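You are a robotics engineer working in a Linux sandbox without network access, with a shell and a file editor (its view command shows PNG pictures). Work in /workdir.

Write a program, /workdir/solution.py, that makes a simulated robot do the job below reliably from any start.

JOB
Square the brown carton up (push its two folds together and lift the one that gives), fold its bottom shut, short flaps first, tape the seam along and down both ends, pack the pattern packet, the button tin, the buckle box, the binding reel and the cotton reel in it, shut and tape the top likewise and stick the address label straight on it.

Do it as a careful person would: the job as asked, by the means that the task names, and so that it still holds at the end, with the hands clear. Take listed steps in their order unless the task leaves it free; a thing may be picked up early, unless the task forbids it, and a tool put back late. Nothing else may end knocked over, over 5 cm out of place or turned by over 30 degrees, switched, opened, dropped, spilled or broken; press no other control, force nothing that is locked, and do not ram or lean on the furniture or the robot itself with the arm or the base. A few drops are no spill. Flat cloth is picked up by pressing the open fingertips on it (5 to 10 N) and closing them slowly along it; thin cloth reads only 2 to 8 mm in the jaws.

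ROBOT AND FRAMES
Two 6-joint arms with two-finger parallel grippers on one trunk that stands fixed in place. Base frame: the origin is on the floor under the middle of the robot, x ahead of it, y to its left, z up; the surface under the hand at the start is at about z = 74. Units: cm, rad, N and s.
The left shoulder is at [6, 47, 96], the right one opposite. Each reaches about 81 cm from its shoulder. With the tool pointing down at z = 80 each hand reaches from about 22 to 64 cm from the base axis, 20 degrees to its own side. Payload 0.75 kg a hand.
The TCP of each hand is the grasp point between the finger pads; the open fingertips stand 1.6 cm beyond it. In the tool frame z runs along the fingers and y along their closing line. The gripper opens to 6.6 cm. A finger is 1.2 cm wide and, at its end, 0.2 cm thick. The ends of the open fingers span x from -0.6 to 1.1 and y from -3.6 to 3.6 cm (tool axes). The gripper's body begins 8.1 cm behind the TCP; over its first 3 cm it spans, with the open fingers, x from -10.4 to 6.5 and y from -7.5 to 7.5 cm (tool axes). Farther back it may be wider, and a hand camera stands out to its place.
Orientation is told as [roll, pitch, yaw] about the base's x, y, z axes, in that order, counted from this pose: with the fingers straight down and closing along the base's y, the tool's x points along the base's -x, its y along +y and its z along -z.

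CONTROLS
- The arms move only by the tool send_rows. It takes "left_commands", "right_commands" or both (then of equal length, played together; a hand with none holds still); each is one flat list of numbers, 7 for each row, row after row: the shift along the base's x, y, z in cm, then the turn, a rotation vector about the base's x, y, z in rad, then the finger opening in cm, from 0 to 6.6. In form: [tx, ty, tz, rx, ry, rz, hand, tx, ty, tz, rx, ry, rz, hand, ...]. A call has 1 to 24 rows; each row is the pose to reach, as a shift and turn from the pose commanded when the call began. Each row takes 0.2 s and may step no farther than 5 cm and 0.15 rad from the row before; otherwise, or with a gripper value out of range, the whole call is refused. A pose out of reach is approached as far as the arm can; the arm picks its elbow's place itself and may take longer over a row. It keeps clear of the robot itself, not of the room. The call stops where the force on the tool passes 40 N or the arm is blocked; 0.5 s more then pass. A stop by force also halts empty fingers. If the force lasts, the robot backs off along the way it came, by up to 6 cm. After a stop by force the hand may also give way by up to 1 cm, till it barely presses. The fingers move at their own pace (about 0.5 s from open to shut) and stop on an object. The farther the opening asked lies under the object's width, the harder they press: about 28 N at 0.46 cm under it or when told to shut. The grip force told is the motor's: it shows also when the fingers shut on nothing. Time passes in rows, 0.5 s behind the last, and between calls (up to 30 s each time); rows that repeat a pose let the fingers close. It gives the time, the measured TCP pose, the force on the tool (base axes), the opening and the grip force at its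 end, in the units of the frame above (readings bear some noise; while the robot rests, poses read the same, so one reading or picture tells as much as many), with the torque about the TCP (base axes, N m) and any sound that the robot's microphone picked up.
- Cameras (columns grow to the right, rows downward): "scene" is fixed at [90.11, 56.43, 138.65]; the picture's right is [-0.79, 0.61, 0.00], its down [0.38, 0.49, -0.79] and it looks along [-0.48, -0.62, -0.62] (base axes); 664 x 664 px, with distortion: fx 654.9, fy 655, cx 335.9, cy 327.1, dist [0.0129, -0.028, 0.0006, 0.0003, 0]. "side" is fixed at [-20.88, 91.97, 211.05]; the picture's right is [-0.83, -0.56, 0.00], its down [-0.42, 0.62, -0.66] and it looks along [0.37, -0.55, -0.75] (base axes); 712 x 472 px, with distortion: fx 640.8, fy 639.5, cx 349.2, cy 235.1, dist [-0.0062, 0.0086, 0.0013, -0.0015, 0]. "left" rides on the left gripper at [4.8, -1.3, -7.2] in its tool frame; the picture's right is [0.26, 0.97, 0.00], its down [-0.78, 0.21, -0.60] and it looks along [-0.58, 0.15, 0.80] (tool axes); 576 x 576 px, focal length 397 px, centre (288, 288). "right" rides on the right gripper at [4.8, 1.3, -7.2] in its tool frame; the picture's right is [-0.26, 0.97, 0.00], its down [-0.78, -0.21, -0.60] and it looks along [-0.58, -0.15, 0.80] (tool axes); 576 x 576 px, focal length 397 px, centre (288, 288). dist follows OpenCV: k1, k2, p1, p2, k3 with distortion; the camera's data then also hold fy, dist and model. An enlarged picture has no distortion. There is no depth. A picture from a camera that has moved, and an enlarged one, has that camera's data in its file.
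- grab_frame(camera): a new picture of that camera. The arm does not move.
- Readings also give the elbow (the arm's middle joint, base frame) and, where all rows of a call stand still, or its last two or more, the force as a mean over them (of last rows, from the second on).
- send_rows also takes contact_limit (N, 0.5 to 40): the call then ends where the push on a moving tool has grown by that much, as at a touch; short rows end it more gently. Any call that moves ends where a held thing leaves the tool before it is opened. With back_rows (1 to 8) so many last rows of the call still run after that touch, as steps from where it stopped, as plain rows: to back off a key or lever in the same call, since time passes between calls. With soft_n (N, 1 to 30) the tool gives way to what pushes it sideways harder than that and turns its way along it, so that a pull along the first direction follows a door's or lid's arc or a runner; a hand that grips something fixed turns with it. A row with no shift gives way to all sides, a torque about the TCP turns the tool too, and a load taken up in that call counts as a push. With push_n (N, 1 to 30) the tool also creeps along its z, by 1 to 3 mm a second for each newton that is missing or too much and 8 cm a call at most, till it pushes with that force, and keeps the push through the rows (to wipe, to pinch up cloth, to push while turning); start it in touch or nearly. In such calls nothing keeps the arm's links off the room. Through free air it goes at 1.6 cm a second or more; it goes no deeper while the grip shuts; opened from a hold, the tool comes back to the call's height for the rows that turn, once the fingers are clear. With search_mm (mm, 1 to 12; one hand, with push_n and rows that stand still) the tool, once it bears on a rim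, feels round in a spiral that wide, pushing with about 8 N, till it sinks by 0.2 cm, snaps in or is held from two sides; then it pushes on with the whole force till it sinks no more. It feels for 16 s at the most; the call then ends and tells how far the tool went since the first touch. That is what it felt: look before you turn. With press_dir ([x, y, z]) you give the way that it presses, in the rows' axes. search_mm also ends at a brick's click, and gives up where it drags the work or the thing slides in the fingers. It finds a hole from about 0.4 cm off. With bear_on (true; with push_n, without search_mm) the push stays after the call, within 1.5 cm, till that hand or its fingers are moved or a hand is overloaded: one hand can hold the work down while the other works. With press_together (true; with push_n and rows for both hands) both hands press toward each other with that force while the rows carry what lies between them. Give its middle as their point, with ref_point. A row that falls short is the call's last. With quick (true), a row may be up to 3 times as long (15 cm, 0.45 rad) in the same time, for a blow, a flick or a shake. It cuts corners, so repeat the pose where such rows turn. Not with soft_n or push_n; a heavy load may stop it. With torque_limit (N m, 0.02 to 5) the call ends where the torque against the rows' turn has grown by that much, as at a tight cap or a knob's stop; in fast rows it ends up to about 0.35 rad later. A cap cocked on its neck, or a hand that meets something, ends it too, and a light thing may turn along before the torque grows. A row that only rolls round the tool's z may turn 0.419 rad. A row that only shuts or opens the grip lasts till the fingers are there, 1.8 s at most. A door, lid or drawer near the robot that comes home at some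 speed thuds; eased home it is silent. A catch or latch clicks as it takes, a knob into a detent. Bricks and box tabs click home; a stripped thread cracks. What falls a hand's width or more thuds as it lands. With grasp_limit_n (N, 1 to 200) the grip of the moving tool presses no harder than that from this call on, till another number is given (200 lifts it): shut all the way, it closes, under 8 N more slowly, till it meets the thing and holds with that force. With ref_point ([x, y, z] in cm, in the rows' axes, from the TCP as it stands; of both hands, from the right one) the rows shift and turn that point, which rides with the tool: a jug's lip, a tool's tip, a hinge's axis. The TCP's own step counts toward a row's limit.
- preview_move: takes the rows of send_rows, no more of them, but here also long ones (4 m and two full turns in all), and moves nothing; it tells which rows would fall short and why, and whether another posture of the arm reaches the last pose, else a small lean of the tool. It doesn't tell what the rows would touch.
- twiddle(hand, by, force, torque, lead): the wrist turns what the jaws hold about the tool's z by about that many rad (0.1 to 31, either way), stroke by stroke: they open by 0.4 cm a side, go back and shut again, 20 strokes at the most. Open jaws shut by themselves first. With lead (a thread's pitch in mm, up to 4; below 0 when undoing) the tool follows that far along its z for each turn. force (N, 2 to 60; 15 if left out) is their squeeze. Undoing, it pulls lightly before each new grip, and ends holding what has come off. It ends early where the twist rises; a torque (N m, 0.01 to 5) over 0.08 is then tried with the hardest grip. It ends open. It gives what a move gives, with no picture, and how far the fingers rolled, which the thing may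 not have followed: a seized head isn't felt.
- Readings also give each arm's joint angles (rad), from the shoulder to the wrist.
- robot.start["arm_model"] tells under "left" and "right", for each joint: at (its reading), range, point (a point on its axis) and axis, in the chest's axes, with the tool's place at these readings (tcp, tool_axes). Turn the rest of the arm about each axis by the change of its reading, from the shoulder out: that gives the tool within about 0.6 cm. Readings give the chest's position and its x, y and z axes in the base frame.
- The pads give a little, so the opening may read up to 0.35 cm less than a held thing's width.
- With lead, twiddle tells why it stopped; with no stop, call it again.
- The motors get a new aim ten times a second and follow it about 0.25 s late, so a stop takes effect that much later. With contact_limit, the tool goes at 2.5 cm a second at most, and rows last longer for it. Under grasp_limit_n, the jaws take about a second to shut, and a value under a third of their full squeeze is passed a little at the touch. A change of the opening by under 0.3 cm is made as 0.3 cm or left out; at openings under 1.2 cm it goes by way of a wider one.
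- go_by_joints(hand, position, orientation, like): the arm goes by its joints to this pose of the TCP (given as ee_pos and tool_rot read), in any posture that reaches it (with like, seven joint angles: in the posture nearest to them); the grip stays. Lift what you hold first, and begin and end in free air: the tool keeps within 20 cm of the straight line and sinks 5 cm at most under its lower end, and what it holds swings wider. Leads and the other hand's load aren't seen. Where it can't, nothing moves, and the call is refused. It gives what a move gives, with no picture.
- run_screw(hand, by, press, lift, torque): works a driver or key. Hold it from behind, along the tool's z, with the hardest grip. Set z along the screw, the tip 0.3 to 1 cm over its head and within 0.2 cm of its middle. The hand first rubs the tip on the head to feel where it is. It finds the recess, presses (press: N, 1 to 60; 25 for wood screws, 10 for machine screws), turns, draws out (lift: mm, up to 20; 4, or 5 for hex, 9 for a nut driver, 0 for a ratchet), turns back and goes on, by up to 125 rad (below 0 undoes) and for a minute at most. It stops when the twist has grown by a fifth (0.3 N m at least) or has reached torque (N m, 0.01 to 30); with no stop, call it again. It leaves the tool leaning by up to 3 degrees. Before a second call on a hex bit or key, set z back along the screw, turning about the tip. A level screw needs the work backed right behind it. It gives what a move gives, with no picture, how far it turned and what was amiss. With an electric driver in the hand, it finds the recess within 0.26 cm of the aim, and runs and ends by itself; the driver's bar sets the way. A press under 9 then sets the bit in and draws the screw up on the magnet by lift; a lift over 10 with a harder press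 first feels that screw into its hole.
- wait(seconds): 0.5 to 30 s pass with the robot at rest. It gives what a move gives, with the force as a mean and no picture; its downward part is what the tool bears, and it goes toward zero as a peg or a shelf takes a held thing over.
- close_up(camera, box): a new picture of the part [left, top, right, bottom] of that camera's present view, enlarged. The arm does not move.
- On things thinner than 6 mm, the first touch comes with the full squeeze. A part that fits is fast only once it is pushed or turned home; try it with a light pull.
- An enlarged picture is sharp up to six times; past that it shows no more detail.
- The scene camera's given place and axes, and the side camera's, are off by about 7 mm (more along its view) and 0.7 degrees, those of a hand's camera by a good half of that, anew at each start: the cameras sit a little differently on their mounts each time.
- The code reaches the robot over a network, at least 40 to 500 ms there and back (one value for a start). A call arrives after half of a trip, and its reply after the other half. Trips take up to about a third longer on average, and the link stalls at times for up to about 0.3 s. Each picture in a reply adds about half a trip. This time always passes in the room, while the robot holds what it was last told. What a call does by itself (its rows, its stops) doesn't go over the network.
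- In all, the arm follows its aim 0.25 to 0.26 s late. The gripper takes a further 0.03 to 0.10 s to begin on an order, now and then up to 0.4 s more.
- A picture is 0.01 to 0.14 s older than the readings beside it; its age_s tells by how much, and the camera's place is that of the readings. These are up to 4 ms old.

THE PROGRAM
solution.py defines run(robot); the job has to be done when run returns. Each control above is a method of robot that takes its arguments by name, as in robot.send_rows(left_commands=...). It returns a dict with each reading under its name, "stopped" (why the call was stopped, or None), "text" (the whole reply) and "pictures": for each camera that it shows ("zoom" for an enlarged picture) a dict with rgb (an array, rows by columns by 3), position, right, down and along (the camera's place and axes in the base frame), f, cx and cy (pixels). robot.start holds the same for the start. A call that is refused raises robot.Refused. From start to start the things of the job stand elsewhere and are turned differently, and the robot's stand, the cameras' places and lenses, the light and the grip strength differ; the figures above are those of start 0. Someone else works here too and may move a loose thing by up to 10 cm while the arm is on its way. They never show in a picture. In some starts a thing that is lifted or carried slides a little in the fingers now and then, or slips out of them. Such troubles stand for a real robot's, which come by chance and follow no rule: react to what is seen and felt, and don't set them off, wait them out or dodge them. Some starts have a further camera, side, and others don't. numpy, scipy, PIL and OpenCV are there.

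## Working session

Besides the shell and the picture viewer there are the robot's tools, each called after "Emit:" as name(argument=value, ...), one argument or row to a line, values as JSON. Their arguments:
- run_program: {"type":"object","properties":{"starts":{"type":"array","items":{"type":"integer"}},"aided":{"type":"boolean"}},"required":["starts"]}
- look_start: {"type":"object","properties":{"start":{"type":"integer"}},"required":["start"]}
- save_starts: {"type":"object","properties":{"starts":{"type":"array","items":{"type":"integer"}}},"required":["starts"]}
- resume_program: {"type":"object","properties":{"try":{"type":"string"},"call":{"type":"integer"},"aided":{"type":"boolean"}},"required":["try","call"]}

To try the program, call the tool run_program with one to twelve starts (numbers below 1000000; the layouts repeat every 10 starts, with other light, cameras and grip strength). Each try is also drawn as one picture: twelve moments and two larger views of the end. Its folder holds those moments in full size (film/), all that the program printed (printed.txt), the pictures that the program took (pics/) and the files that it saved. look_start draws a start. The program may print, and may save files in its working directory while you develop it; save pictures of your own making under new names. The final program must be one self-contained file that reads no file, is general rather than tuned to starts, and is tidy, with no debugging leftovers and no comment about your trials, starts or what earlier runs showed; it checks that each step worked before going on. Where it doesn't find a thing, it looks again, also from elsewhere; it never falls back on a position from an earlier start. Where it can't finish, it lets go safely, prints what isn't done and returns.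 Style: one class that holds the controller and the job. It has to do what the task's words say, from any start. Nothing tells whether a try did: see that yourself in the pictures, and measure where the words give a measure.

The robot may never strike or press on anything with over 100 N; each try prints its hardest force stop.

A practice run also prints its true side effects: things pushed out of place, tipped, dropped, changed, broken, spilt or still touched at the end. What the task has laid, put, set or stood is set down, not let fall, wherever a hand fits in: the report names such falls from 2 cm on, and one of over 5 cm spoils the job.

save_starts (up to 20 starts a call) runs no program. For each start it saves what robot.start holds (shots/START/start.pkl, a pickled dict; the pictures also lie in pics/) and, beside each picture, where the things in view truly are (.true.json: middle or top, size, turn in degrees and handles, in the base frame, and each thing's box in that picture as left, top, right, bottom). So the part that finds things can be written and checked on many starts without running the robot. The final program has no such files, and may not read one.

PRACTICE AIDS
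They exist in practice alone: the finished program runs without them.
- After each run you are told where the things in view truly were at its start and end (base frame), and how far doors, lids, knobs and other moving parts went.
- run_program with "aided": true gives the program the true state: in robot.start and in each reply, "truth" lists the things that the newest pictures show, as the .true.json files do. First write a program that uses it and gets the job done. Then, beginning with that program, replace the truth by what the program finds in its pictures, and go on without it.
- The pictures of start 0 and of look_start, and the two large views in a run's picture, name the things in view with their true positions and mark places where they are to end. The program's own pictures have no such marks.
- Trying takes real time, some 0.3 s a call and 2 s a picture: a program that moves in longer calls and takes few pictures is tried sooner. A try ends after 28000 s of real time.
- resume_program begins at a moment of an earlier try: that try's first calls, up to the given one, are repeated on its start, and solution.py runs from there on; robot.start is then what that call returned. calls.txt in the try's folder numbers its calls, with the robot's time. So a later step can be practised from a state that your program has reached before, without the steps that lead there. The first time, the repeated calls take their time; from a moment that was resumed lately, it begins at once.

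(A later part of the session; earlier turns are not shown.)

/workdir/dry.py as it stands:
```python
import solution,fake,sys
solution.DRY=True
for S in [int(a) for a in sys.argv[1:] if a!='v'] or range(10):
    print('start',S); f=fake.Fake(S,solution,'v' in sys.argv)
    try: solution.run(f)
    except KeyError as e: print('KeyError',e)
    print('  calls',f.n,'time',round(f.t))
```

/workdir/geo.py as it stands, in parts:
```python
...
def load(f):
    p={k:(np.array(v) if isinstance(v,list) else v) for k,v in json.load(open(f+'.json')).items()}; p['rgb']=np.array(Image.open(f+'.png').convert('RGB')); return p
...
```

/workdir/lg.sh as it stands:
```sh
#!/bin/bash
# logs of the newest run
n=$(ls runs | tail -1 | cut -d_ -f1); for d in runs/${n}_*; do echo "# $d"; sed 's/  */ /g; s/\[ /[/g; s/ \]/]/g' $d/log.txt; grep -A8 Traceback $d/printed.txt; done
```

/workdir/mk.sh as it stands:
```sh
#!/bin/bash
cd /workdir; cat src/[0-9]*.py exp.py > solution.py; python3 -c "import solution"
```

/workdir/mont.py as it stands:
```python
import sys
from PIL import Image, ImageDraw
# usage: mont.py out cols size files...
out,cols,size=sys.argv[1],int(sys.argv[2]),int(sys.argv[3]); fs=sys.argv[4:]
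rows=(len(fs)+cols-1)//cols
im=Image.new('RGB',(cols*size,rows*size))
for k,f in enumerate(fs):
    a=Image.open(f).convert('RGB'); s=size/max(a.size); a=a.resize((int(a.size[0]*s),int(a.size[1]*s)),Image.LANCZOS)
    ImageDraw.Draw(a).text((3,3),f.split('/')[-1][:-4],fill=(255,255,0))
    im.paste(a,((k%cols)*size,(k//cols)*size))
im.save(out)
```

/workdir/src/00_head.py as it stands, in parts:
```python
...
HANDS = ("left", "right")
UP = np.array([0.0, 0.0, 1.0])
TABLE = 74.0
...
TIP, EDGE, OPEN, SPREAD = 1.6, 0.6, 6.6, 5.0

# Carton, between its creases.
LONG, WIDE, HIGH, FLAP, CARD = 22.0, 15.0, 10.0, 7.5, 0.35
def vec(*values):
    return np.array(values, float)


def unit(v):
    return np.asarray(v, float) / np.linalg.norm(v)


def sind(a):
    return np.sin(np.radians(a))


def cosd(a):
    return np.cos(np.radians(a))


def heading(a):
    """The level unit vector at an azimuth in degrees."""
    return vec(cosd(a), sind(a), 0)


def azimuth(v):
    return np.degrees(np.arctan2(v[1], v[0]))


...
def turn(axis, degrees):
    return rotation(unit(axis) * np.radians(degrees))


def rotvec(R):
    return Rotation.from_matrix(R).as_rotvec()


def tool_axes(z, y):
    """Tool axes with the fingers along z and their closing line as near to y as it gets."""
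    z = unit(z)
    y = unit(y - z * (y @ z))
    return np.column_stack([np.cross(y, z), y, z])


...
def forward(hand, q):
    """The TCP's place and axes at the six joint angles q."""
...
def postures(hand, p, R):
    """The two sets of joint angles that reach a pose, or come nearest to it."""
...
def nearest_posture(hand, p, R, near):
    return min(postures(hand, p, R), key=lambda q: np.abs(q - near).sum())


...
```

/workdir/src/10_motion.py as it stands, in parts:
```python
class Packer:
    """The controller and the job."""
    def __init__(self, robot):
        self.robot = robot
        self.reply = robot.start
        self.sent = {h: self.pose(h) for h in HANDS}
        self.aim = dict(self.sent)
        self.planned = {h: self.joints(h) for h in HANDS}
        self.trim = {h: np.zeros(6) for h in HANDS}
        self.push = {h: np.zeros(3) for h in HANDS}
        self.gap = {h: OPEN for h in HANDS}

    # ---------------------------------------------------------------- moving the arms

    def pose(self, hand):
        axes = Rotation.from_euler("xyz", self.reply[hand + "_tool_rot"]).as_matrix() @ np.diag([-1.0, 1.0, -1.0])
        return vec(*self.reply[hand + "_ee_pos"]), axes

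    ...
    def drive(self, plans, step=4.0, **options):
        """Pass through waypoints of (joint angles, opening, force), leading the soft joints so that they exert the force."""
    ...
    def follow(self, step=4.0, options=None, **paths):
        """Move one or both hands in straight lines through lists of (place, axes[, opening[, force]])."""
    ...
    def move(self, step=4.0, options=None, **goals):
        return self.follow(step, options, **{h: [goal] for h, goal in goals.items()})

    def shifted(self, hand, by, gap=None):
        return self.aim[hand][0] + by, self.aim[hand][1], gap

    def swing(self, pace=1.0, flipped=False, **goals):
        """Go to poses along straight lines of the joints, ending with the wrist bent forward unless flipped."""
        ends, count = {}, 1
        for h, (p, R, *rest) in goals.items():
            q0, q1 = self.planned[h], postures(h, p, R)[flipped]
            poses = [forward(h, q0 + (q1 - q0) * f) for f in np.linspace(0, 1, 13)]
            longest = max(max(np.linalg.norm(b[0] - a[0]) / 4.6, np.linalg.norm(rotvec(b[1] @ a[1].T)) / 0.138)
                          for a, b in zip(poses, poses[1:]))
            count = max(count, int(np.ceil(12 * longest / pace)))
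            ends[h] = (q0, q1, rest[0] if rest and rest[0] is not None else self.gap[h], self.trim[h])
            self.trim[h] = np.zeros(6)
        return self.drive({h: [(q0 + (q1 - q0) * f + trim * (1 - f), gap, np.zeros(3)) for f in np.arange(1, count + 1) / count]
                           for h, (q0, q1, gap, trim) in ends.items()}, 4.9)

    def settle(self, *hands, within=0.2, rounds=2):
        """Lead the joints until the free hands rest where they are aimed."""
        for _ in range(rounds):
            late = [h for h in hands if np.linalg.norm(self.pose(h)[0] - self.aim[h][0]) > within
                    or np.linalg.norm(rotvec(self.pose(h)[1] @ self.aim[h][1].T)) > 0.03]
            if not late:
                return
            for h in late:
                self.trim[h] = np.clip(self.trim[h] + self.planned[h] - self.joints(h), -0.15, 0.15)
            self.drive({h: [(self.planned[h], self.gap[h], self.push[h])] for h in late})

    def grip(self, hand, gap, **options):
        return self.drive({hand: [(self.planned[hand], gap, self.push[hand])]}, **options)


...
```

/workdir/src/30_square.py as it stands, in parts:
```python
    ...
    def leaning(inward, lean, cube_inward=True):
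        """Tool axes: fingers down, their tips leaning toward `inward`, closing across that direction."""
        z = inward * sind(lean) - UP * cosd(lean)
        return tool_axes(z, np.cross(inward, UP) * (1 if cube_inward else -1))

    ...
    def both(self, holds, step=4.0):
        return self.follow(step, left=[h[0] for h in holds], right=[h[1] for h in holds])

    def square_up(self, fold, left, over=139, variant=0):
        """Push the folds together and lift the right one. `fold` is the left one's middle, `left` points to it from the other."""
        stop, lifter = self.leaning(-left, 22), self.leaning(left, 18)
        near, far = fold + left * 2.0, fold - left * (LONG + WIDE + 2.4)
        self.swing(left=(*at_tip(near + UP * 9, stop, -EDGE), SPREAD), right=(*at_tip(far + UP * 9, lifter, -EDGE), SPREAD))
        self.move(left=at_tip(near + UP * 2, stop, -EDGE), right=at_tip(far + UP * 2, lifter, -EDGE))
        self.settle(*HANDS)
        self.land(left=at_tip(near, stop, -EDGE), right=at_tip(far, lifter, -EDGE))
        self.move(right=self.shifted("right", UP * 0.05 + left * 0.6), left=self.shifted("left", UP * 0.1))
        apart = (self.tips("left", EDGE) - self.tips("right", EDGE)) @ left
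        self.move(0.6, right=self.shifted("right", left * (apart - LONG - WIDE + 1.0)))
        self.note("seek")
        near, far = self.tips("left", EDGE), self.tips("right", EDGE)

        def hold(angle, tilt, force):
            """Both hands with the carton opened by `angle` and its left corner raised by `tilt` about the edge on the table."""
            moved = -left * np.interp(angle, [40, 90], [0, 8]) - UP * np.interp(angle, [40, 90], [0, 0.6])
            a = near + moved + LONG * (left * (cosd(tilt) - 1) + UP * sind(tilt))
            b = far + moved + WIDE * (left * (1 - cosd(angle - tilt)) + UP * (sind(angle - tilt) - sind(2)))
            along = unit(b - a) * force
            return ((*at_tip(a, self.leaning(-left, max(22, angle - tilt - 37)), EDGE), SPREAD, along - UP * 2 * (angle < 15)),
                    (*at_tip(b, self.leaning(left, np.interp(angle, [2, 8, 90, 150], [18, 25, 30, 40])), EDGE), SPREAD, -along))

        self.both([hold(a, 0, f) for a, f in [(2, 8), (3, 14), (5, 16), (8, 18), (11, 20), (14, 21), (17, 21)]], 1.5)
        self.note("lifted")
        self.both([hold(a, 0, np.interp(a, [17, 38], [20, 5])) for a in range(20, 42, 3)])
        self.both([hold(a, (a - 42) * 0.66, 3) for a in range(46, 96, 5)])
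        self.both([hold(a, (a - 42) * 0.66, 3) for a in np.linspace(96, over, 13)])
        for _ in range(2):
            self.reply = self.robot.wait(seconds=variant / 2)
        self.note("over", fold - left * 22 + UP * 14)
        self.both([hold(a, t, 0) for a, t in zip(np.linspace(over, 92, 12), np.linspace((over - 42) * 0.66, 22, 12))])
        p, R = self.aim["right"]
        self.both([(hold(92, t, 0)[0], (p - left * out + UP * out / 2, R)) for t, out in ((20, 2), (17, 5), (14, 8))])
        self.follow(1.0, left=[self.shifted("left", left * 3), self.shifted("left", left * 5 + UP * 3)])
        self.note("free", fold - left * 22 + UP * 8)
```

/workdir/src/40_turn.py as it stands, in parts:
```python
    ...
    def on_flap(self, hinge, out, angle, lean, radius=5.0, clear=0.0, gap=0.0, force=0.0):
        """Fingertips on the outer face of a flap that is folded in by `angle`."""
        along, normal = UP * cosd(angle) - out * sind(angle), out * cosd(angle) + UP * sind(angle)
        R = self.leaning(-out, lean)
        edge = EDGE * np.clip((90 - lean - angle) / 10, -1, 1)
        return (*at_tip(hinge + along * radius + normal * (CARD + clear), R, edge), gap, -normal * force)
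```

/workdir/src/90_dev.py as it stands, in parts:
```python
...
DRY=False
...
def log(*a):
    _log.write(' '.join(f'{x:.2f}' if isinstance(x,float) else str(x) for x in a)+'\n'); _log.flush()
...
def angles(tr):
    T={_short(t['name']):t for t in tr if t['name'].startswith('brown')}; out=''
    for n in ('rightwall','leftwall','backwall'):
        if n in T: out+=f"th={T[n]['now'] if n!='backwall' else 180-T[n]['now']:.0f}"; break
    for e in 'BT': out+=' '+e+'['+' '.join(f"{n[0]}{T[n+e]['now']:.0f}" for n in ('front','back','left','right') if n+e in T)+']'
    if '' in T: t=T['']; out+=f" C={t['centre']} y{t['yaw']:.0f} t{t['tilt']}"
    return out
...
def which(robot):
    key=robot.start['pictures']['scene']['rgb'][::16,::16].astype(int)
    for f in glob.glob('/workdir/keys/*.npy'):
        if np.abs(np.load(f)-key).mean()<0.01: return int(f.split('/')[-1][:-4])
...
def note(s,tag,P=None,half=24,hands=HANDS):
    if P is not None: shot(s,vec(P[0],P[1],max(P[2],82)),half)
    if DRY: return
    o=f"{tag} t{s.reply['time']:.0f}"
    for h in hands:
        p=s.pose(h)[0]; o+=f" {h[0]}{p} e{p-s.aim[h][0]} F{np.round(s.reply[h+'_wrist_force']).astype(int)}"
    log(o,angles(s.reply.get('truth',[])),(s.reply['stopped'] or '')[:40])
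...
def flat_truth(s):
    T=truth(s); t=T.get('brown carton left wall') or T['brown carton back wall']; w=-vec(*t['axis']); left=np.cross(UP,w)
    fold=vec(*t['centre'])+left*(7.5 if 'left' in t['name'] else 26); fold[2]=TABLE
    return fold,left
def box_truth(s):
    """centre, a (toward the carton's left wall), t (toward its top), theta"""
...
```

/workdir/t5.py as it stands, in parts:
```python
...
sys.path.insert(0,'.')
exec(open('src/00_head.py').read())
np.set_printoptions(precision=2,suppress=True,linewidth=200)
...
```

```bash
cd /workdir && python3 - <<'E'
s=open('src/30_square.py').read()
a=s.index("        for _ in range(2):"); b=s.index('        self.note("over"')
s=s[:a]+s[b:]
s=s.replace(', variant=0','').replace('''        self.note("over", fold - left * 22 + UP * 14)\n''','').replace('''        self.note("seek")\n''','')
s+='''
    def stand_up(self, centre, along, angle, place, yaw):
        """Pinch the upper bottom flap of the lying tube and raise it until the tube stands on its top flaps."""
        axis = np.cross(along, UP)
        hinge = centre + (UP * sind(angle) - along * cosd(angle)) * WIDE / 2 + UP * CARD / 2 - axis * HIGH / 2

        def pinch(hinge, R, bend, gap, back=0.0, low=0.0):
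            out, normal = (R @ turn(along, bend) @ v for v in (-axis, UP))
            z = -out * cosd(30) - R @ along * sind(30)
            return hinge + out * 5.4 - z * back - UP * low, tool_axes(z, normal), gap

        self.move(left=self.shifted("left", along * 3 + UP * 12), right=self.shifted("right", UP * 6 - along * 6))
        self.swing(left=pinch(hinge, np.eye(3), 30, OPEN, 7, 2.2))
        self.settle("left", within=0.4, rounds=1)
        self.move(2, left=pinch(hinge, np.eye(3), 30, OPEN, 0, 2.2))
        self.follow(left=[pinch(hinge, np.eye(3), 30, gap, 0, low) for gap, low in ((5, 1.5), (3, 0.8), (0, 0))])
        self.note("pinched", centre)
        foot = centre + axis * (HIGH / 2 + FLAP) - UP * (centre[2] - TABLE)
        path = []
        for f in np.linspace(0, 1, 17)[1:]:
            R = turn(UP, (yaw - azimuth(along)) * f) @ turn(along, 90 * f)
            lever = R @ (hinge - foot)
            spot = hinge + (place + heading(yaw - 90) * WIDE / 2 - hinge) * f
            spot[2] = TABLE + lever[2] + 0.8 * min(1, 4 * f)
            path.append(pinch(spot, R, 30 * (1 - f), 0))
        self.follow(left=path[:8])
        self.note("half", centre + UP * 6)
        self.follow(left=path[8:])
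        self.settle("left", within=0.3, rounds=1)
        self.note("up", place + UP * 14)
        self.move(1, left=self.shifted("left", -UP * 0.9))
        self.grip("left", 4)
        self.move(left=self.shifted("left", -self.aim["left"][1][:, 2] * 8))
'''
open('src/30_square.py','w').write(s)
E
cat > exp.py <<'E'
def run(robot):
    S=which(robot); log('start',S); s=Packer(robot)
    fold,left=flat_truth(s)
    s.square_up(fold,left,139)
    c,a,t,th=box_truth(s) if not DRY else (vec(37.3,5,81.6),vec(0,1,0),vec(1,0,0),74)
    spot=vec(41,3,74)
    s.stand_up(c,unit(a*vec(1,1,0)),th,spot,105)
    s.note('stood',spot+UP*14)
    c,a,t,th=box_truth(s) if not DRY else (spot+UP*12.6,heading(105),-UP,78)
    log(c,a,t,th)
    if t[2]>-0.9: return
    a=unit(a*vec(1,1,0)); n=np.cross(-UP,a); o=a*sind(th)+n*cosd(th); rim=c+UP*4.7
    def sh(angle,lean,**k): return [s.on_flap(rim+a*11*g,o*g,angle,lean,gap=3.0,**k) for g in (1,-1)]
    p=sh(0,50,clear=4,radius=8); s.swing(left=p[0][:3],right=p[1][:3])
    s.both([sh(0,50,clear=1.5)])
    s.settle(*HANDS,rounds=1)
    s.both([sh(p,np.interp(p,[0,90,140],[50,30,25]),force=2) for p in range(0,91,10)],1.5); s.note('90',spot+UP*18)
    s.both([sh(p,np.interp(p,[0,90,140],[50,30,25]),force=3) for p in range(100,151,10)],1.5); s.note('150',spot+UP*18)
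    s.both([sh(p,30) for p in (120,100,80,60)]+[sh(50,35,clear=7)],1.5); s.note('free',spot+UP*18)
E
./mk.sh; python3 dry.py 15 | cut -c1-200
```

```text
start 15
  call 1 square_up:284  r: w59.4 room0.36 q4 0.76 jump0.09 q=[0.74, 0.4, 1.79, 0.34, 0.76, 2.1]
  calls 27 time 63
```

Emit:
run_program(
  starts=[15,25],
  aided=true,
)

```text
start 15: the program ran to its end; ended at 63 s after 39 calls; force stops 0; side effects: none; picture: runs/026_start15/film.png
truly, at the start (base frame, cm): brown carton middle [37.2, 15.5, 74.2], turned -90.0 degrees; pattern packet middle [43.7, 44.4, 75.9], turned 98.0 degrees; brown carton inside top [32.7, 15.5, 81.8], turned -90.0 degrees; button tin middle [53.2, 40.4, 76.1], turned 94.0 degrees; buckle box middle [52.6, 49.4, 76.0], turned 86.0 degrees; binding reel middle [61.7, 41.0, 76.0], turned 94.0 degrees; cotton reel middle [61.2, 50.0, 77.4], turned 94.0 degrees; address label middle [51.3, -39.7, 82.4], turned -91.0 degrees; brown carton back wall middle [37.1, 0.5, 75.1], turned to 178.0 degrees (shut 90.0, open 0.0); brown carton back bottom flap middle [28.2, 0.5, 75.1], turned to 0.0 degrees (shut 90.0, open 0.0); brown carton back top flap middle [46.0, 0.4, 75.1], turned to 0.0 degrees (shut 90.0, open 0.0); brown carton front bottom flap middle [28.3, 15.5, 74.2], turned to 0.0 degrees (shut 90.0, open 0.0); brown carton left wall middle [37.2, 19.0, 74.8], turned to 2.0 degrees (shut 90.0, open 0.0); brown carton front top flap middle [46.1, 15.4, 74.2], turned to 0.0 degrees (shut 90.0, open 0.0); brown carton left bottom flap middle [28.7, 19.0, 74.8], turned to 0.0 degrees (shut 90.0, open 0.0); brown carton left top flap middle [45.7, 18.9, 74.8], turned to 0.0 degrees (shut 90.0, open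 0.0)
truly, at the end (base frame, cm): brown carton middle [39.9, -1.6, 89.3], turned 16.0 degrees; pattern packet middle [43.7, 44.4, 75.9], turned 98.0 degrees; brown carton inside top [38.4, 3.6, 82.3], turned 16.0 degrees; button tin middle [53.2, 40.4, 76.1], turned 94.0 degrees; buckle box middle [52.6, 49.4, 76.0], turned 86.0 degrees; binding reel middle [61.7, 41.0, 76.0], turned 94.0 degrees; cotton reel middle [61.2, 50.0, 77.4], turned 94.0 degrees; address label middle [51.3, -39.7, 82.4], turned -91.0 degrees; brown carton front bottom flap middle [37.4, 6.9, 89.9], turned to 8.7 degrees (shut 90.0, open 0.0); brown carton front top flap middle [42.3, -10.0, 88.2], turned to -0.9 degrees (shut 90.0, open 0.0); brown carton left bottom flap middle [29.5, 5.2, 83.4], turned to -1.5 degrees (shut 90.0, open 0.0); brown carton right bottom flap middle [51.1, 11.3, 83.6], turned to -1.0 degrees (shut 90.0, open 0.0); brown carton left top flap middle [34.3, -11.0, 81.2], turned to 1.3 degrees (shut 90.0, open 0.0); brown carton left wall middle [31.9, -2.9, 82.3], turned to 65.0 degrees (shut 90.0, open 0.0); brown carton right top flap middle [55.8, -4.8, 81.4], turned to -1.0 degrees (shut 90.0, open 0.0); brown carton back bottom flap middle [43.0, 10.3, 75.1], turned to -22.3 degrees (shut 90.0, open 0.0)
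truly, parts that move: brown carton back wall turns from 90 (shut) to 0 (open) degrees: 178 at the start, 45 to 178 on the way, 124.9 at the end; brown carton back bottom flap turns from 90 (shut) to 0 (open) degrees: 0 at the start, -27.4 to 5.3 on the way, -22.3 at the end; brown carton back top flap turns from 90 (shut) to 0 (open) degrees: 0 at the start, -0.3 to 7.7 on the way, -0.3 at the end; brown carton front bottom flap turns from 90 (shut) to 0 (open) degrees: 0 at the start, 0 to 26.9 on the way, 8.7 at the end; brown carton left wall turns from 90 (shut) to 0 (open) degrees: 2 at the start, 2 to 135 on the way, 65 at the end; brown carton front top flap turns from 90 (shut) to 0 (open) degrees: 0 at the start, -0.9 to 1.4 on the way, -0.9 at the end; brown carton left bottom flap turns from 90 (shut) to 0 (open) degrees: 0 at the start, -10.5 to 1.1 on the way, -1.5 at the end; brown carton left top flap turns from 90 (shut) to 0 (open) degrees: 0 at the start, -0.8 to 1.3 on the way, 1.3 at the end

start 25: the program ran to its end; ended at 79 s after 39 calls; force stops 1, the hardest at 40 N; side effects: none; picture: runs/026_start25/film.png
truly, at the start (base frame, cm): brown carton middle [37.2, 15.5, 74.2], turned -90.0 degrees; pattern packet middle [43.7, 44.4, 75.9], turned 98.0 degrees; brown carton inside top [32.7, 15.5, 81.8], turned -90.0 degrees; button tin middle [53.1, 40.5, 76.1], turned 94.0 degrees; buckle box middle [52.6, 49.5, 76.0], turned 86.0 degrees; binding reel middle [61.7, 41.0, 76.0], turned 94.0 degrees; cotton reel middle [61.2, 50.0, 77.4], turned 94.0 degrees; address label middle [51.3, -39.7, 82.4], turned -91.0 degrees; brown carton back wall middle [37.1, 0.5, 75.1], turned to 178.0 degrees (shut 90.0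, open 0.0); brown carton back bottom flap middle [28.2, 0.6, 75.1], turned to 0.0 degrees (shut 90.0, open 0.0); brown carton back top flap middle [46.0, 0.4, 75.1], turned to 0.0 degrees (shut 90.0, open 0.0); brown carton front bottom flap middle [28.3, 15.5, 74.2], turned to 0.0 degrees (shut 90.0, open 0.0); brown carton left wall middle [37.2, 19.0, 74.8], turned to 2.0 degrees (shut 90.0, open 0.0); brown carton front top flap middle [46.1, 15.4, 74.2], turned to 0.0 degrees (shut 90.0, open 0.0); brown carton left bottom flap middle [28.7, 19.1, 74.8], turned to 0.0 degrees (shut 90.0, open 0.0); brown carton left top flap middle [45.7, 18.9, 74.8], turned to 0.0 degrees (shut 90.0, open 0.0)
truly, at the end (base frame, cm): brown carton middle [36.4, -0.9, 86.6], turned -37.0 degrees; pattern packet middle [43.7, 44.4, 75.9], turned 98.0 degrees; brown carton inside top [41.1, 5.2, 91.1], turned -37.0 degrees; button tin middle [53.1, 40.5, 76.1], turned 94.0 degrees; buckle box middle [52.6, 49.5, 76.0], turned 86.0 degrees; binding reel middle [61.7, 41.0, 76.0], turned 94.0 degrees; cotton reel middle [61.2, 50.0, 77.4], turned 94.0 degrees; address label middle [51.3, -39.7, 82.4], turned -91.0 degrees; brown carton left bottom flap middle [34.1, 10.3, 94.9], turned to 20.3 degrees (shut 90.0, open 0.0); brown carton back bottom flap middle [47.7, 9.9, 95.5], turned to -3.5 degrees (shut 90.0, open 0.0); brown carton right bottom flap middle [50.8, -2.4, 95.1], turned to 1.0 degrees (shut 90.0, open 0.0); brown carton front bottom flap middle [36.3, -1.0, 95.5], turned to -2.6 degrees (shut 90.0, open 0.0); brown carton left wall middle [33.2, 11.2, 86.6], turned to 80.6 degrees (shut 90.0, open 0.0); brown carton back wall middle [47.6, 9.7, 86.6], turned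 to 99.4 degrees (shut 90.0, open 0.0); brown carton right wall middle [50.9, -2.4, 86.6], turned to 80.6 degrees (shut 90.0, open 0.0); brown carton left top flap middle [33.1, 11.3, 78.1], turned to -1.4 degrees (shut 90.0, open 0.0)
truly, parts that move: brown carton back wall turns from 90 (shut) to 0 (open) degrees: 178 at the start, 45 to 178 on the way, 99.4 at the end; brown carton back bottom flap turns from 90 (shut) to 0 (open) degrees: 0 at the start, -15.8 to 3.9 on the way, -3.5 at the end; brown carton back top flap turns from 90 (shut) to 0 (open) degrees: 0 at the start, 0 to 6.2 on the way, 0.1 at the end; brown carton front bottom flap turns from 90 (shut) to 0 (open) degrees: 0 at the start, -14.3 to 0 on the way, -2.6 at the end; brown carton left wall turns from 90 (shut) to 0 (open) degrees: 2 at the start, 2 to 135 on the way, 80.6 at the end; brown carton front top flap turns from 90 (shut) to 0 (open) degrees: 0 at the start, 0 to 0.8 on the way, 0.7 at the end; brown carton left bottom flap turns from 90 (shut) to 0 (open) degrees: 0 at the start, -1.3 to 45.4 on the way, 20.3 at the end; brown carton left top flap turns from 90 (shut) to 0 (open) degrees: 0 at the start, -1.4 to 0 on the way, -1.4 at the end
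```

```bash
cd /workdir && ./lg.sh | cut -c1-220 | grep -v "^lifted"; python3 mont.py v/m.png 4 330 $(ls runs/026_start15/pics/*zoom.png | tail -8)
```

```text
# runs/026_start15
start 15
free t26 l[36.9 25.8 82.7] e[-0.3 -0.1 -0.4] F[4 -2 -5] r[37.1 -17. 92.8] e[-0.1 0.1 0.3] F[5 5 -2] th=77 B[f-0 l0] T[f1 l0 r0] C=[37.2, 7.3, 74.2] y-91 t0 
pinched t38 l[27.1 4.2 90.7] e[-0.5 0.1 -1.2] F[0 0 -4] r[37. -23.1 98.9] e[-0.2 0. 0.3] F[2 0 -1] th=53 B[f0 b-16 l0] T[b0 l0 r0] C=[35.5, 9.4, 75.3] y-91 t7 
half t41 l[36.9 4.2 101.2] e[-0.7 0.1 -1.4] F[-4 6 -1] r[37. -23.1 98.9] e[-0.2 0. 0.3] F[2 0 -1] th=53 B[f0 b-7 l0 r-0] T[b0 l-0] C=[32.4, 10.9, 84.4] y-82 t52 
up t44 l[48.5 4.7 98.9] e[0.2 -0.3 1.2] F[-4 5 19] r[37. -23.1 98.9] e[-0.2 0. 0.3] F[2 1 -2] th=65 B[f0 b4 l0 r-1] T[b5] C=[33.5, 4.7, 87.2] y-76 t92 
stood t47 l[47.1 8.7 99.9] e[-0.1 -0.1 -3.8] F[8 -6 1] r[37. -23.1 99.] e[-0.2 0. 0.4] F[1 1 -1] th=67 B[f0 b-1 l-0 r-1] T[b1] C=[32.9, 5.1, 86.6] y-76 t90 
[40.6 3.9 86.6] [-0.2 1. 0.] [-0. -0. -1.] 66.70
 !! stopped in row 18 (left hand): the held thing left the tool; the commanded pose is now the measured one
90 t57 l[36. 10.9 91.5] e[-1.2 1. -1.9] F[-5 7 14] r[44. -2.4 92.5] e[0. -0.3 -0.9] F[-8 -9 -2] th=67 B[f27 b-27 l-9] T[f1 l-1] C=[38.7, 2.1, 92.0] y0 t125 
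150 t59 l[36.9 13.6 86.8] e[-0.6 1.6 -2.1] F[2 1 7] r[43.8 -3.7 89.1] e[0.1 0.4 0.2] F[4 6 9] th=55 B[f22 b-27 l-10] T[f-1 r-4] C=[38.0, 2.2, 90.7] y-3 t147 
free t63 l[37.1 16.7 97.8] e[-1.2 0.1 -3.5] F[6 -4 -1] r[43.2 -8.1 100.5] e[0.3 0.6 -0.8] F[8 7 1] th=65 B[f9 b-22 l-2 r-1] T[f-1 l1 r-1] C=[39.9, -1.6, 89.3] y16 t173 
# runs/026_start25
start 25
free t31 l[37.1 25.7 82.5] e[-0.2 -0.1 -0.6] F[5 -2 -4] r[36.9 -17.2 92.6] e[-0.2 -0. 0.1] F[5 4 -1] th=74 B[f0 l0 r-0] T[b0 l0] C=[37.2, 7.0, 74.2] y-91 t0 
pinched t46 l[26.8 3.4 90.5] e[-0.5 0.2 -1.1] F[0 0 -5] r[36.6 -23.3 98.8] e[-0.2 -0.1 0.2] F[2 2 -2] th=50 B[f0 b-16 l0 r-0] T[b0] C=[35.0, 8.7, 75.5] y-90 t8 
half t49 l[36.6 3.6 101.2] e[-0.8 -0.1 -1.2] F[-5 7 -1] r[36.6 -23.3 98.8] e[-0.2 -0.1 0.3] F[3 2 -1] th=52 B[f0 b-7 l0 r-0] T[b0] C=[32.5, 10.2, 84.6] y-82 t51 
up t54 l[48.2 4.4 99.] e[-0. -0.6 1.3] F[-1 0 19] r[36.6 -23.3 98.8] e[-0.2 -0.1 0.3] F[2 2 -2] th=65 B[f0 b2 l0 r-1] T[b4] C=[33.6, 4.0, 86.9] y-76 t91 
stood t58 l[47.2 8.7 100.2] e[-0. -0.1 -3.5] F[9 -7 0] r[36.6 -23.3 98.9] e[-0.2 -0.1 0.3] F[2 2 -1] th=65 B[f0 b-2 l-0 r-1] T[b0] C=[33.1, 3.9, 86.6] y-76 t90 
[40.7 2.4 86.6] [-0.2 1. 0.] [-0. -0. -1.] 64.70
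 !! stops so far: 1, the hardest at 40 N | stopped in row 1 (left hand): the force on the tool passed its limit at 40 N (the readings are from after the stop); the commanded pose is now the measured one
90 t70 l[39.2 9.1 96.9] e[2. 0.6 3.6] F[-2 8 25] r[46.5 -6.2 93.2] e[2.3 -2.5 -0.2] F[-3 -12 2] th=73 B[f-14 b-4 l45 r1] T[r2] C=[38.9, -0.9, 86.2] y-23 t88 
 !! stops so far: 1, the hardest at 40 N | stopped in row 1 (left hand): the held thing left the tool; the commanded pose is now the measured one
150 t73 l[39.2 9.1 96.9] e[0. 0. 0.] F[-1 2 3] r[46.6 -6.2 93.1] e[0. 0. 0.] F[-1 0 0] th=73 B[f-14 b-4 l45 r1] T[r2] C=[38.9, -0.8, 86.3] y-23 t88 stopped in row 1 (left hand): the held t
free t78 l[38.6 14.8 100.8] e[0.1 -0.3 -0.5] F[5 -4 -1] r[43.1 -9.8 101.] e[0.3 0.4 -0.3] F[8 7 1] th=81 B[f-3 b-4 l20 r1] T[l-1] C=[36.4, -0.9, 86.6] y-37 t90 
```

View /workdir/v/m.png

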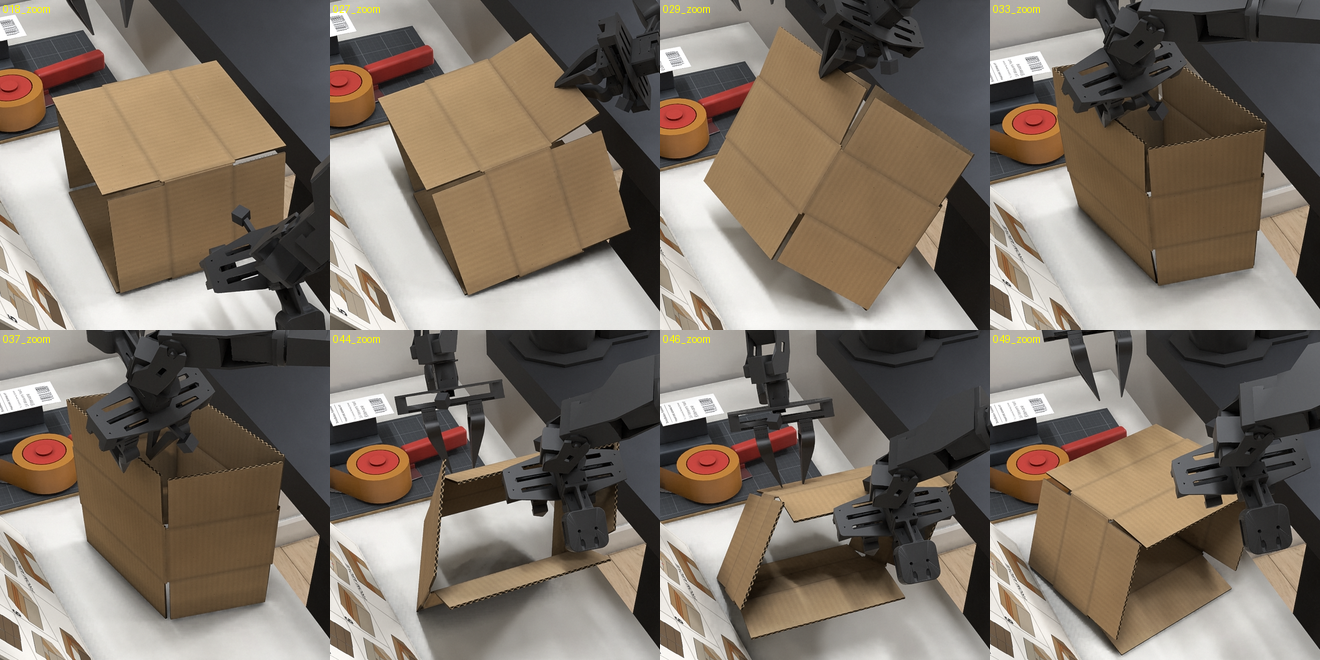

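```bash
cd /workdir && cat > t8.py <<'E'
import pickle,numpy as np,sys,solution as S
R=pickle.load(open(f'runs/{sys.argv[1]}/rec.pkl','rb'))
for i,(r,rows,pl,kw) in list(enumerate(R))[int(sys.argv[2]):int(sys.argv[3])]:
    print(i,round(r['time']),*[f"{h[0]}{np.array(r[h+'_ee_pos'])} g{r[h+'_finger_gap']:.1f}" for h in rows],S.angles(r.get('truth',[])))
E
python3 t8.py 026_start15 11 24
```

```text
11 24 l[37.1 20.8 80.4] g5.0 r[ 37.2 -16.9  92.9] g5.0 th=77 B[f-0 b0 l0] T[f1 b0 l0] C=[37.2, 7.3, 74.2] y-91 t0
12 26 l[36.9 25.8 82.7] g5.0 th=77 B[f-0 l0] T[f1 b0 l0] C=[37.2, 7.3, 74.2] y-91 t0
13 28 l[36.8 28.7 94.4] g5.0 r[ 37.  -23.   98.7] g5.0 th=77 B[b0 l0] T[b0 l0 r0] C=[37.2, 7.3, 74.2] y-91 t0
14 35 l[22.7  7.8 93. ] g6.6 th=66 B[f0 b0 l0] T[b0 r0] C=[36.5, 7.2, 74.2] y-88 t0
15 36 l[22.5  7.8 92.6] g6.6 th=66 B[f0 b0 l0] T[b0 r0] C=[36.5, 7.2, 74.2] y-88 t0
16 37 l[27.1  4.4 89.2] g6.6 th=66 B[f0 b0 l0] T[b0 l0 r0] C=[36.5, 7.2, 74.2] y-88 t0
17 38 l[27.1  4.2 90.7] g0.3 th=53 B[f0 b-16 l0] T[b0 l0 r0] C=[35.5, 9.4, 75.3] y-91 t7
18 41 l[ 36.9   4.2 101.2] g0.2 th=53 B[f0 b-7 l0] T[b0 l-0 r0] C=[32.5, 10.9, 84.4] y-82 t51
19 43 l[47.5  4.4 98.9] g0.2 th=62 B[f0 b2 l0 r-1] T[b1 l-1] C=[32.8, 5.4, 86.8] y-76 t91
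20 44 l[48.5  4.7 98.9] g0.3 th=65 B[f0 b4 l0 r-1] T[b5 l-1] C=[33.5, 4.7, 87.2] y-76 t92
21 45 l[49.   4.8 98.7] g0.3 th=66 B[f0 b5 l0 r-1] T[b8] C=[34.1, 4.8, 87.3] y-76 t93
22 46 l[48.3  5.4 95. ] g4.0 th=66 B[f0 b-1 l0 r-1] T[b1] C=[32.9, 4.8, 86.8] y-77 t90
23 47 l[47.1  8.7 99.9] g4.0 th=67 B[f0 b-1 l-0 r-1] T[b1] C=[32.9, 5.1, 86.6] y-76 t90
```

```bash
cd /workdir
python3 - <<'E'
s=open('src/00_head.py').read()
s=s.replace('''# Carton, between''','''# Points that outline a hand, in tool axes from the TCP.
OUTLINE = np.array([(x, side * y, z) for side in (-1, 1) for x, y, z in [
    (0, 3.6, 1.6), (0, 0.5, 1.6), (1.8, 4.5, -3), (-1.8, 4.5, -3), (2.8, 7.5, -8.1), (-2.8, 7.5, -8.1), (2.8, 7.5, -12),
    (-2.8, 7.5, -12), (6.5, 2.3, -6.5), (6.5, 2.3, -9), (-7, 2.2, -9), (-10.4, 2.2, -10), (-10.4, 2.2, -14),
    (3.5, 3.5, -16), (-3.5, 3.5, -16), (3.5, 3.5, -23), (-3.5, 3.5, -23)]])

# Carton, between''')
open('src/00_head.py','w').write(s)
s=open('src/10_motion.py').read()
a=s.index('    def swing('); b=s.index('    def settle(')
s=s[:a]+'''    def headroom(self, p, R, margin=2.0):
        """How far a hand at this pose has to rise to be clear of the table and of what stands on it."""
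        points = p + OUTLINE @ R.T
        need = TABLE + margin - points[:, 2].min()
        for centre, way, half_length, half_width, top in self.blocks.values():
            d = points - centre
            over = (np.abs(d @ way) < half_length + margin) & (np.abs(d @ np.cross(UP, way)) < half_width + margin)
            if over.any():
                need = max(need, top + margin - points[over, 2].min())
        return max(need, 0.0)

    def swing(self, **goals):
        """Go to poses along straight lines of the joints, rising over what is in the way."""
        plans, parts = {}, np.linspace(0, 1, 41)
        for h, (p, R, *rest) in goals.items():
            q0, q1 = self.planned[h] + self.trim[h], postures(h, p, R)[0]
            line = [q0 + (q1 - q0) * f for f in parts]
            poses = [forward(h, q) for q in line]
            need = np.array([self.headroom(*pose) for pose in poses])
            rise = np.maximum((need - 25 * np.abs(parts[:, None] - parts)).max(axis=1), 0)
            path = [q0] + [nearest_posture(h, pose[0] + UP * dz, pose[1], q) for q, pose, dz in zip(line, poses, rise)] + [q1]
            poses = [forward(h, q) for q in path]
            rows = [max(np.linalg.norm(b[0] - a[0]) / 4.4, np.linalg.norm(rotvec(b[1] @ a[1].T)) / 0.135, 1e-6)
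                    for a, b in zip(poses, poses[1:])]
            plans[h] = (np.array(path), np.cumsum([0] + rows), rest[0] if rest and rest[0] is not None else self.gap[h])
            self.trim[h] = np.zeros(6)
        count = int(np.ceil(max(rows[-1] for _, rows, _ in plans.values())))
        return self.drive({h: [(vec(*(np.interp(f * rows[-1], rows, joint) for joint in path.T)), gap, np.zeros(3))
                               for f in np.arange(1, count + 1) / count] for h, (path, rows, gap) in plans.items()}, 4.9)

'''+s[b:]
s=s.replace('''        self.gap = {h: OPEN for h in HANDS}
''','''        self.gap = {h: OPEN for h in HANDS}
        self.blocks = {"stand": (vec(0, 0, 0), heading(0), 18, 70, 84)}
''')
open('src/10_motion.py','w').write(s)
s=open('src/30_square.py').read()
s=s.replace('z = -out * cosd(30) - R @ along * sind(30)','z = -out * cosd(15) - R @ along * sind(15)')
s=s.replace('''        self.move(left=self.shifted("left", along * 3 + UP * 12), right=self.shifted("right", UP * 6 - along * 6))
        self.swing(left=pinch(hinge, np.eye(3), 30, OPEN, 7, 2.2))''','''        self.blocks["carton"] = (centre, along, 13.5, 12.6, TABLE + 15.5)
        self.swing(left=pinch(hinge, np.eye(3), 22, OPEN, 6.5, 1.2), right=(vec(36, -24, 102), self.leaning(heading(80), 25), 3))''')
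s=s.replace('30, OPEN, 0, 2.2','22, OPEN, 0, 1.2').replace('30, gap, 0, low) for gap, low in ((5, 1.5), (3, 0.8), (0, 0))','22, gap, 0, low) for gap, low in ((5, 0.3), (3, -0.7), (0, -1.5))')
s=s.replace('''        self.follow(left=path[:8])
        self.note("half", centre + UP * 6)
        self.follow(left=path[8:])
        self.settle("left", within=0.3, rounds=1)
''','''        self.follow(left=path)
''').replace('0.8 * min(1, 4 * f)','np.interp(f, [0, 0.7, 1], [1.8, 1.8, 0.3])').replace('30 * (1 - f)','22 * (1 - f)')
s=s.replace('''        self.move(1, left=self.shifted("left", -UP * 0.9))
''','''        self.move(1, left=self.shifted("left", -UP * 0.7))
''')
s+='''        self.blocks["carton"] = (place, heading(yaw), 12.5, 8, TABLE + HIGH + 2 * FLAP)
'''
open('src/30_square.py','w').write(s)
s=open('exp.py').read()
s=s.replace("spot=vec(41,3,74)","spot=vec(39,5,74)").replace("105","112").replace("gap=3.0","gap=0.0").replace("clear=4,radius=8","clear=4.5,radius=6")
open('exp.py','w').write(s)
E
./mk.sh; python3 dry.py 15 | cut -c1-200
```

```text
start 15
  calls 25 time 60
```

Emit:
run_program(
  starts=[15,25],
  aided=true,
)

```text
start 15: the program ran to its end; ended at 58 s after 34 calls; force stops 1, the hardest at 42 N; side effects: none; picture: runs/027_start15/film.png
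truly, at the start (base frame, cm): brown carton middle [37.2, 15.5, 74.2], turned -90.0 degrees; pattern packet middle [43.7, 44.4, 75.9], turned 98.0 degrees; brown carton inside top [32.7, 15.5, 81.8], turned -90.0 degrees; button tin middle [53.2, 40.4, 76.1], turned 94.0 degrees; buckle box middle [52.6, 49.4, 76.0], turned 86.0 degrees; binding reel middle [61.7, 41.0, 76.0], turned 94.0 degrees; cotton reel middle [61.2, 50.0, 77.4], turned 94.0 degrees; address label middle [51.3, -39.7, 82.4], turned -91.0 degrees; brown carton back wall middle [37.1, 0.5, 75.1], turned to 178.0 degrees (shut 90.0, open 0.0); brown carton back bottom flap middle [28.2, 0.5, 75.1], turned to 0.0 degrees (shut 90.0, open 0.0); brown carton back top flap middle [46.0, 0.4, 75.1], turned to 0.0 degrees (shut 90.0, open 0.0); brown carton front bottom flap middle [28.3, 15.5, 74.2], turned to 0.0 degrees (shut 90.0, open 0.0); brown carton left wall middle [37.2, 19.0, 74.8], turned to 2.0 degrees (shut 90.0, open 0.0); brown carton front top flap middle [46.1, 15.4, 74.2], turned to 0.0 degrees (shut 90.0, open 0.0); brown carton left bottom flap middle [28.7, 19.0, 74.8], turned to 0.0 degrees (shut 90.0, open 0.0); brown carton left top flap middle [45.7, 18.9, 74.8], turned to 0.0 degrees (shut 90.0, open 0.0)
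truly, at the end (base frame, cm): brown carton middle [32.5, 1.1, 86.6], turned -20.0 degrees; pattern packet middle [43.7, 44.4, 75.9], turned 98.0 degrees; brown carton inside top [35.1, 8.3, 91.1], turned -20.0 degrees; button tin middle [53.2, 40.4, 76.1], turned 94.0 degrees; buckle box middle [52.6, 49.4, 76.0], turned 86.0 degrees; binding reel middle [61.7, 41.0, 76.0], turned 94.0 degrees; cotton reel middle [61.2, 50.0, 77.4], turned 94.0 degrees; address label middle [51.3, -39.7, 82.4], turned -91.0 degrees; brown carton right bottom flap middle [49.0, 1.7, 95.1], turned to 0.3 degrees (shut 90.0, open 0.0); brown carton front bottom flap middle [32.5, 1.1, 95.5], turned to 0.1 degrees (shut 90.0, open 0.0); brown carton left bottom flap middle [28.2, 9.6, 95.1], turned to 1.0 degrees (shut 90.0, open 0.0); brown carton back bottom flap middle [44.7, 10.3, 95.5], turned to 0.7 degrees (shut 90.0, open 0.0); brown carton right wall middle [49.0, 1.7, 86.6], turned to 56.4 degrees (shut 90.0, open 0.0); brown carton left wall middle [28.2, 9.7, 86.6], turned to 56.4 degrees (shut 90.0, open 0.0); brown carton back wall middle [44.7, 10.3, 86.6], turned to 123.6 degrees (shut 90.0, open 0.0); brown carton right top flap middle [49.0, 1.7, 78.2], turned to -0.0 degrees (shut 90.0, open 0.0)
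truly, parts that move: brown carton back wall turns from 90 (shut) to 0 (open) degrees: 178 at the start, 45 to 178 on the way, 123.6 at the end; brown carton back bottom flap turns from 90 (shut) to 0 (open) degrees: 0 at the start, -11.5 to 4.8 on the way, 0.7 at the end; brown carton back top flap turns from 90 (shut) to 0 (open) degrees: 0 at the start, 0 to 4.1 on the way, 1.4 at the end; brown carton front bottom flap turns from 90 (shut) to 0 (open) degrees: 0 at the start, 0 to 0.1 on the way, 0.1 at the end; brown carton left wall turns from 90 (shut) to 0 (open) degrees: 2 at the start, 2 to 135 on the way, 56.4 at the end; brown carton front top flap turns from 90 (shut) to 0 (open) degrees: 0 at the start, 0 to 1.3 on the way, 1.3 at the end; brown carton left bottom flap turns from 90 (shut) to 0 (open) degrees: 0 at the start, 0 to 1.1 on the way, 1 at the end; brown carton left top flap turns from 90 (shut) to 0 (open) degrees: 0 at the start, -0.6 to 0 on the way, -0.6 at the end

start 25: the program ran to its end; ended at 74 s after 35 calls; force stops 1, the hardest at 44 N; side effects: none; picture: runs/027_start25/film.png
truly, at the start (base frame, cm): brown carton middle [37.2, 15.5, 74.2], turned -90.0 degrees; pattern packet middle [43.7, 44.4, 75.9], turned 98.0 degrees; brown carton inside top [32.7, 15.5, 81.8], turned -90.0 degrees; button tin middle [53.1, 40.5, 76.1], turned 94.0 degrees; buckle box middle [52.6, 49.5, 76.0], turned 86.0 degrees; binding reel middle [61.7, 41.0, 76.0], turned 94.0 degrees; cotton reel middle [61.2, 50.0, 77.4], turned 94.0 degrees; address label middle [51.3, -39.7, 82.4], turned -91.0 degrees; brown carton back wall middle [37.1, 0.5, 75.1], turned to 178.0 degrees (shut 90.0, open 0.0); brown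 carton back bottom flap middle [28.2, 0.6, 75.1], turned to 0.0 degrees (shut 90.0, open 0.0); brown carton back top flap middle [46.0, 0.4, 75.1], turned to 0.0 degrees (shut 90.0, open 0.0); brown carton front bottom flap middle [28.3, 15.5, 74.2], turned to 0.0 degrees (shut 90.0, open 0.0); brown carton left wall middle [37.2, 19.0, 74.8], turned to 2.0 degrees (shut 90.0, open 0.0); brown carton front top flap middle [46.1, 15.4, 74.2], turned to 0.0 degrees (shut 90.0, open 0.0); brown carton left bottom flap middle [28.7, 19.1, 74.8], turned to 0.0 degrees (shut 90.0, open 0.0); brown carton left top flap middle [45.7, 18.9, 74.8], turned to 0.0 degrees (shut 90.0, open 0.0)
truly, at the end (base frame, cm): brown carton middle [32.0, 0.6, 86.6], turned -23.0 degrees; pattern packet middle [43.7, 44.4, 75.9], turned 98.0 degrees; brown carton inside top [35.0, 7.6, 91.1], turned -23.0 degrees; button tin middle [53.1, 40.5, 76.1], turned 94.0 degrees; buckle box middle [52.6, 49.5, 76.0], turned 86.0 degrees; binding reel middle [61.7, 41.0, 76.0], turned 94.0 degrees; cotton reel middle [61.2, 50.0, 77.4], turned 94.0 degrees; address label middle [51.3, -39.7, 82.4], turned -91.0 degrees; brown carton right bottom flap middle [48.4, 0.5, 95.1], turned to -0.1 degrees (shut 90.0, open 0.0); brown carton front bottom flap middle [32.0, 0.6, 95.5], turned to 0.0 degrees (shut 90.0, open 0.0); brown carton left bottom flap middle [28.0, 9.5, 95.1], turned to 1.1 degrees (shut 90.0, open 0.0); brown carton back bottom flap middle [44.4, 9.5, 95.5], turned to 0.6 degrees (shut 90.0, open 0.0); brown carton right wall middle [48.4, 0.5, 86.6], turned to 58.2 degrees (shut 90.0, open 0.0); brown carton left wall middle [28.0, 9.5, 86.6], turned to 58.2 degrees (shut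 90.0, open 0.0); brown carton back wall middle [44.4, 9.5, 86.6], turned to 121.8 degrees (shut 90.0, open 0.0); brown carton right top flap middle [48.4, 0.5, 78.2], turned to -0.0 degrees (shut 90.0, open 0.0)
truly, parts that move: brown carton back wall turns from 90 (shut) to 0 (open) degrees: 178 at the start, 45 to 178 on the way, 121.8 at the end; brown carton back bottom flap turns from 90 (shut) to 0 (open) degrees: 0 at the start, -10.6 to 5.4 on the way, 0.6 at the end; brown carton back top flap turns from 90 (shut) to 0 (open) degrees: 0 at the start, 0 to 6.3 on the way, 1.3 at the end; brown carton front bottom flap turns from 90 (shut) to 0 (open) degrees: 0 at the start, 0 to 0 on the way, 0 at the end; brown carton left wall turns from 90 (shut) to 0 (open) degrees: 2 at the start, 2 to 135 on the way, 58.2 at the end; brown carton front top flap turns from 90 (shut) to 0 (open) degrees: 0 at the start, 0 to 0.6 on the way, 0.6 at the end; brown carton left bottom flap turns from 90 (shut) to 0 (open) degrees: 0 at the start, 0 to 1.3 on the way, 1.1 at the end; brown carton left top flap turns from 90 (shut) to 0 (open) degrees: 0 at the start, -1.4 to 0 on the way, -1.3 at the end
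```

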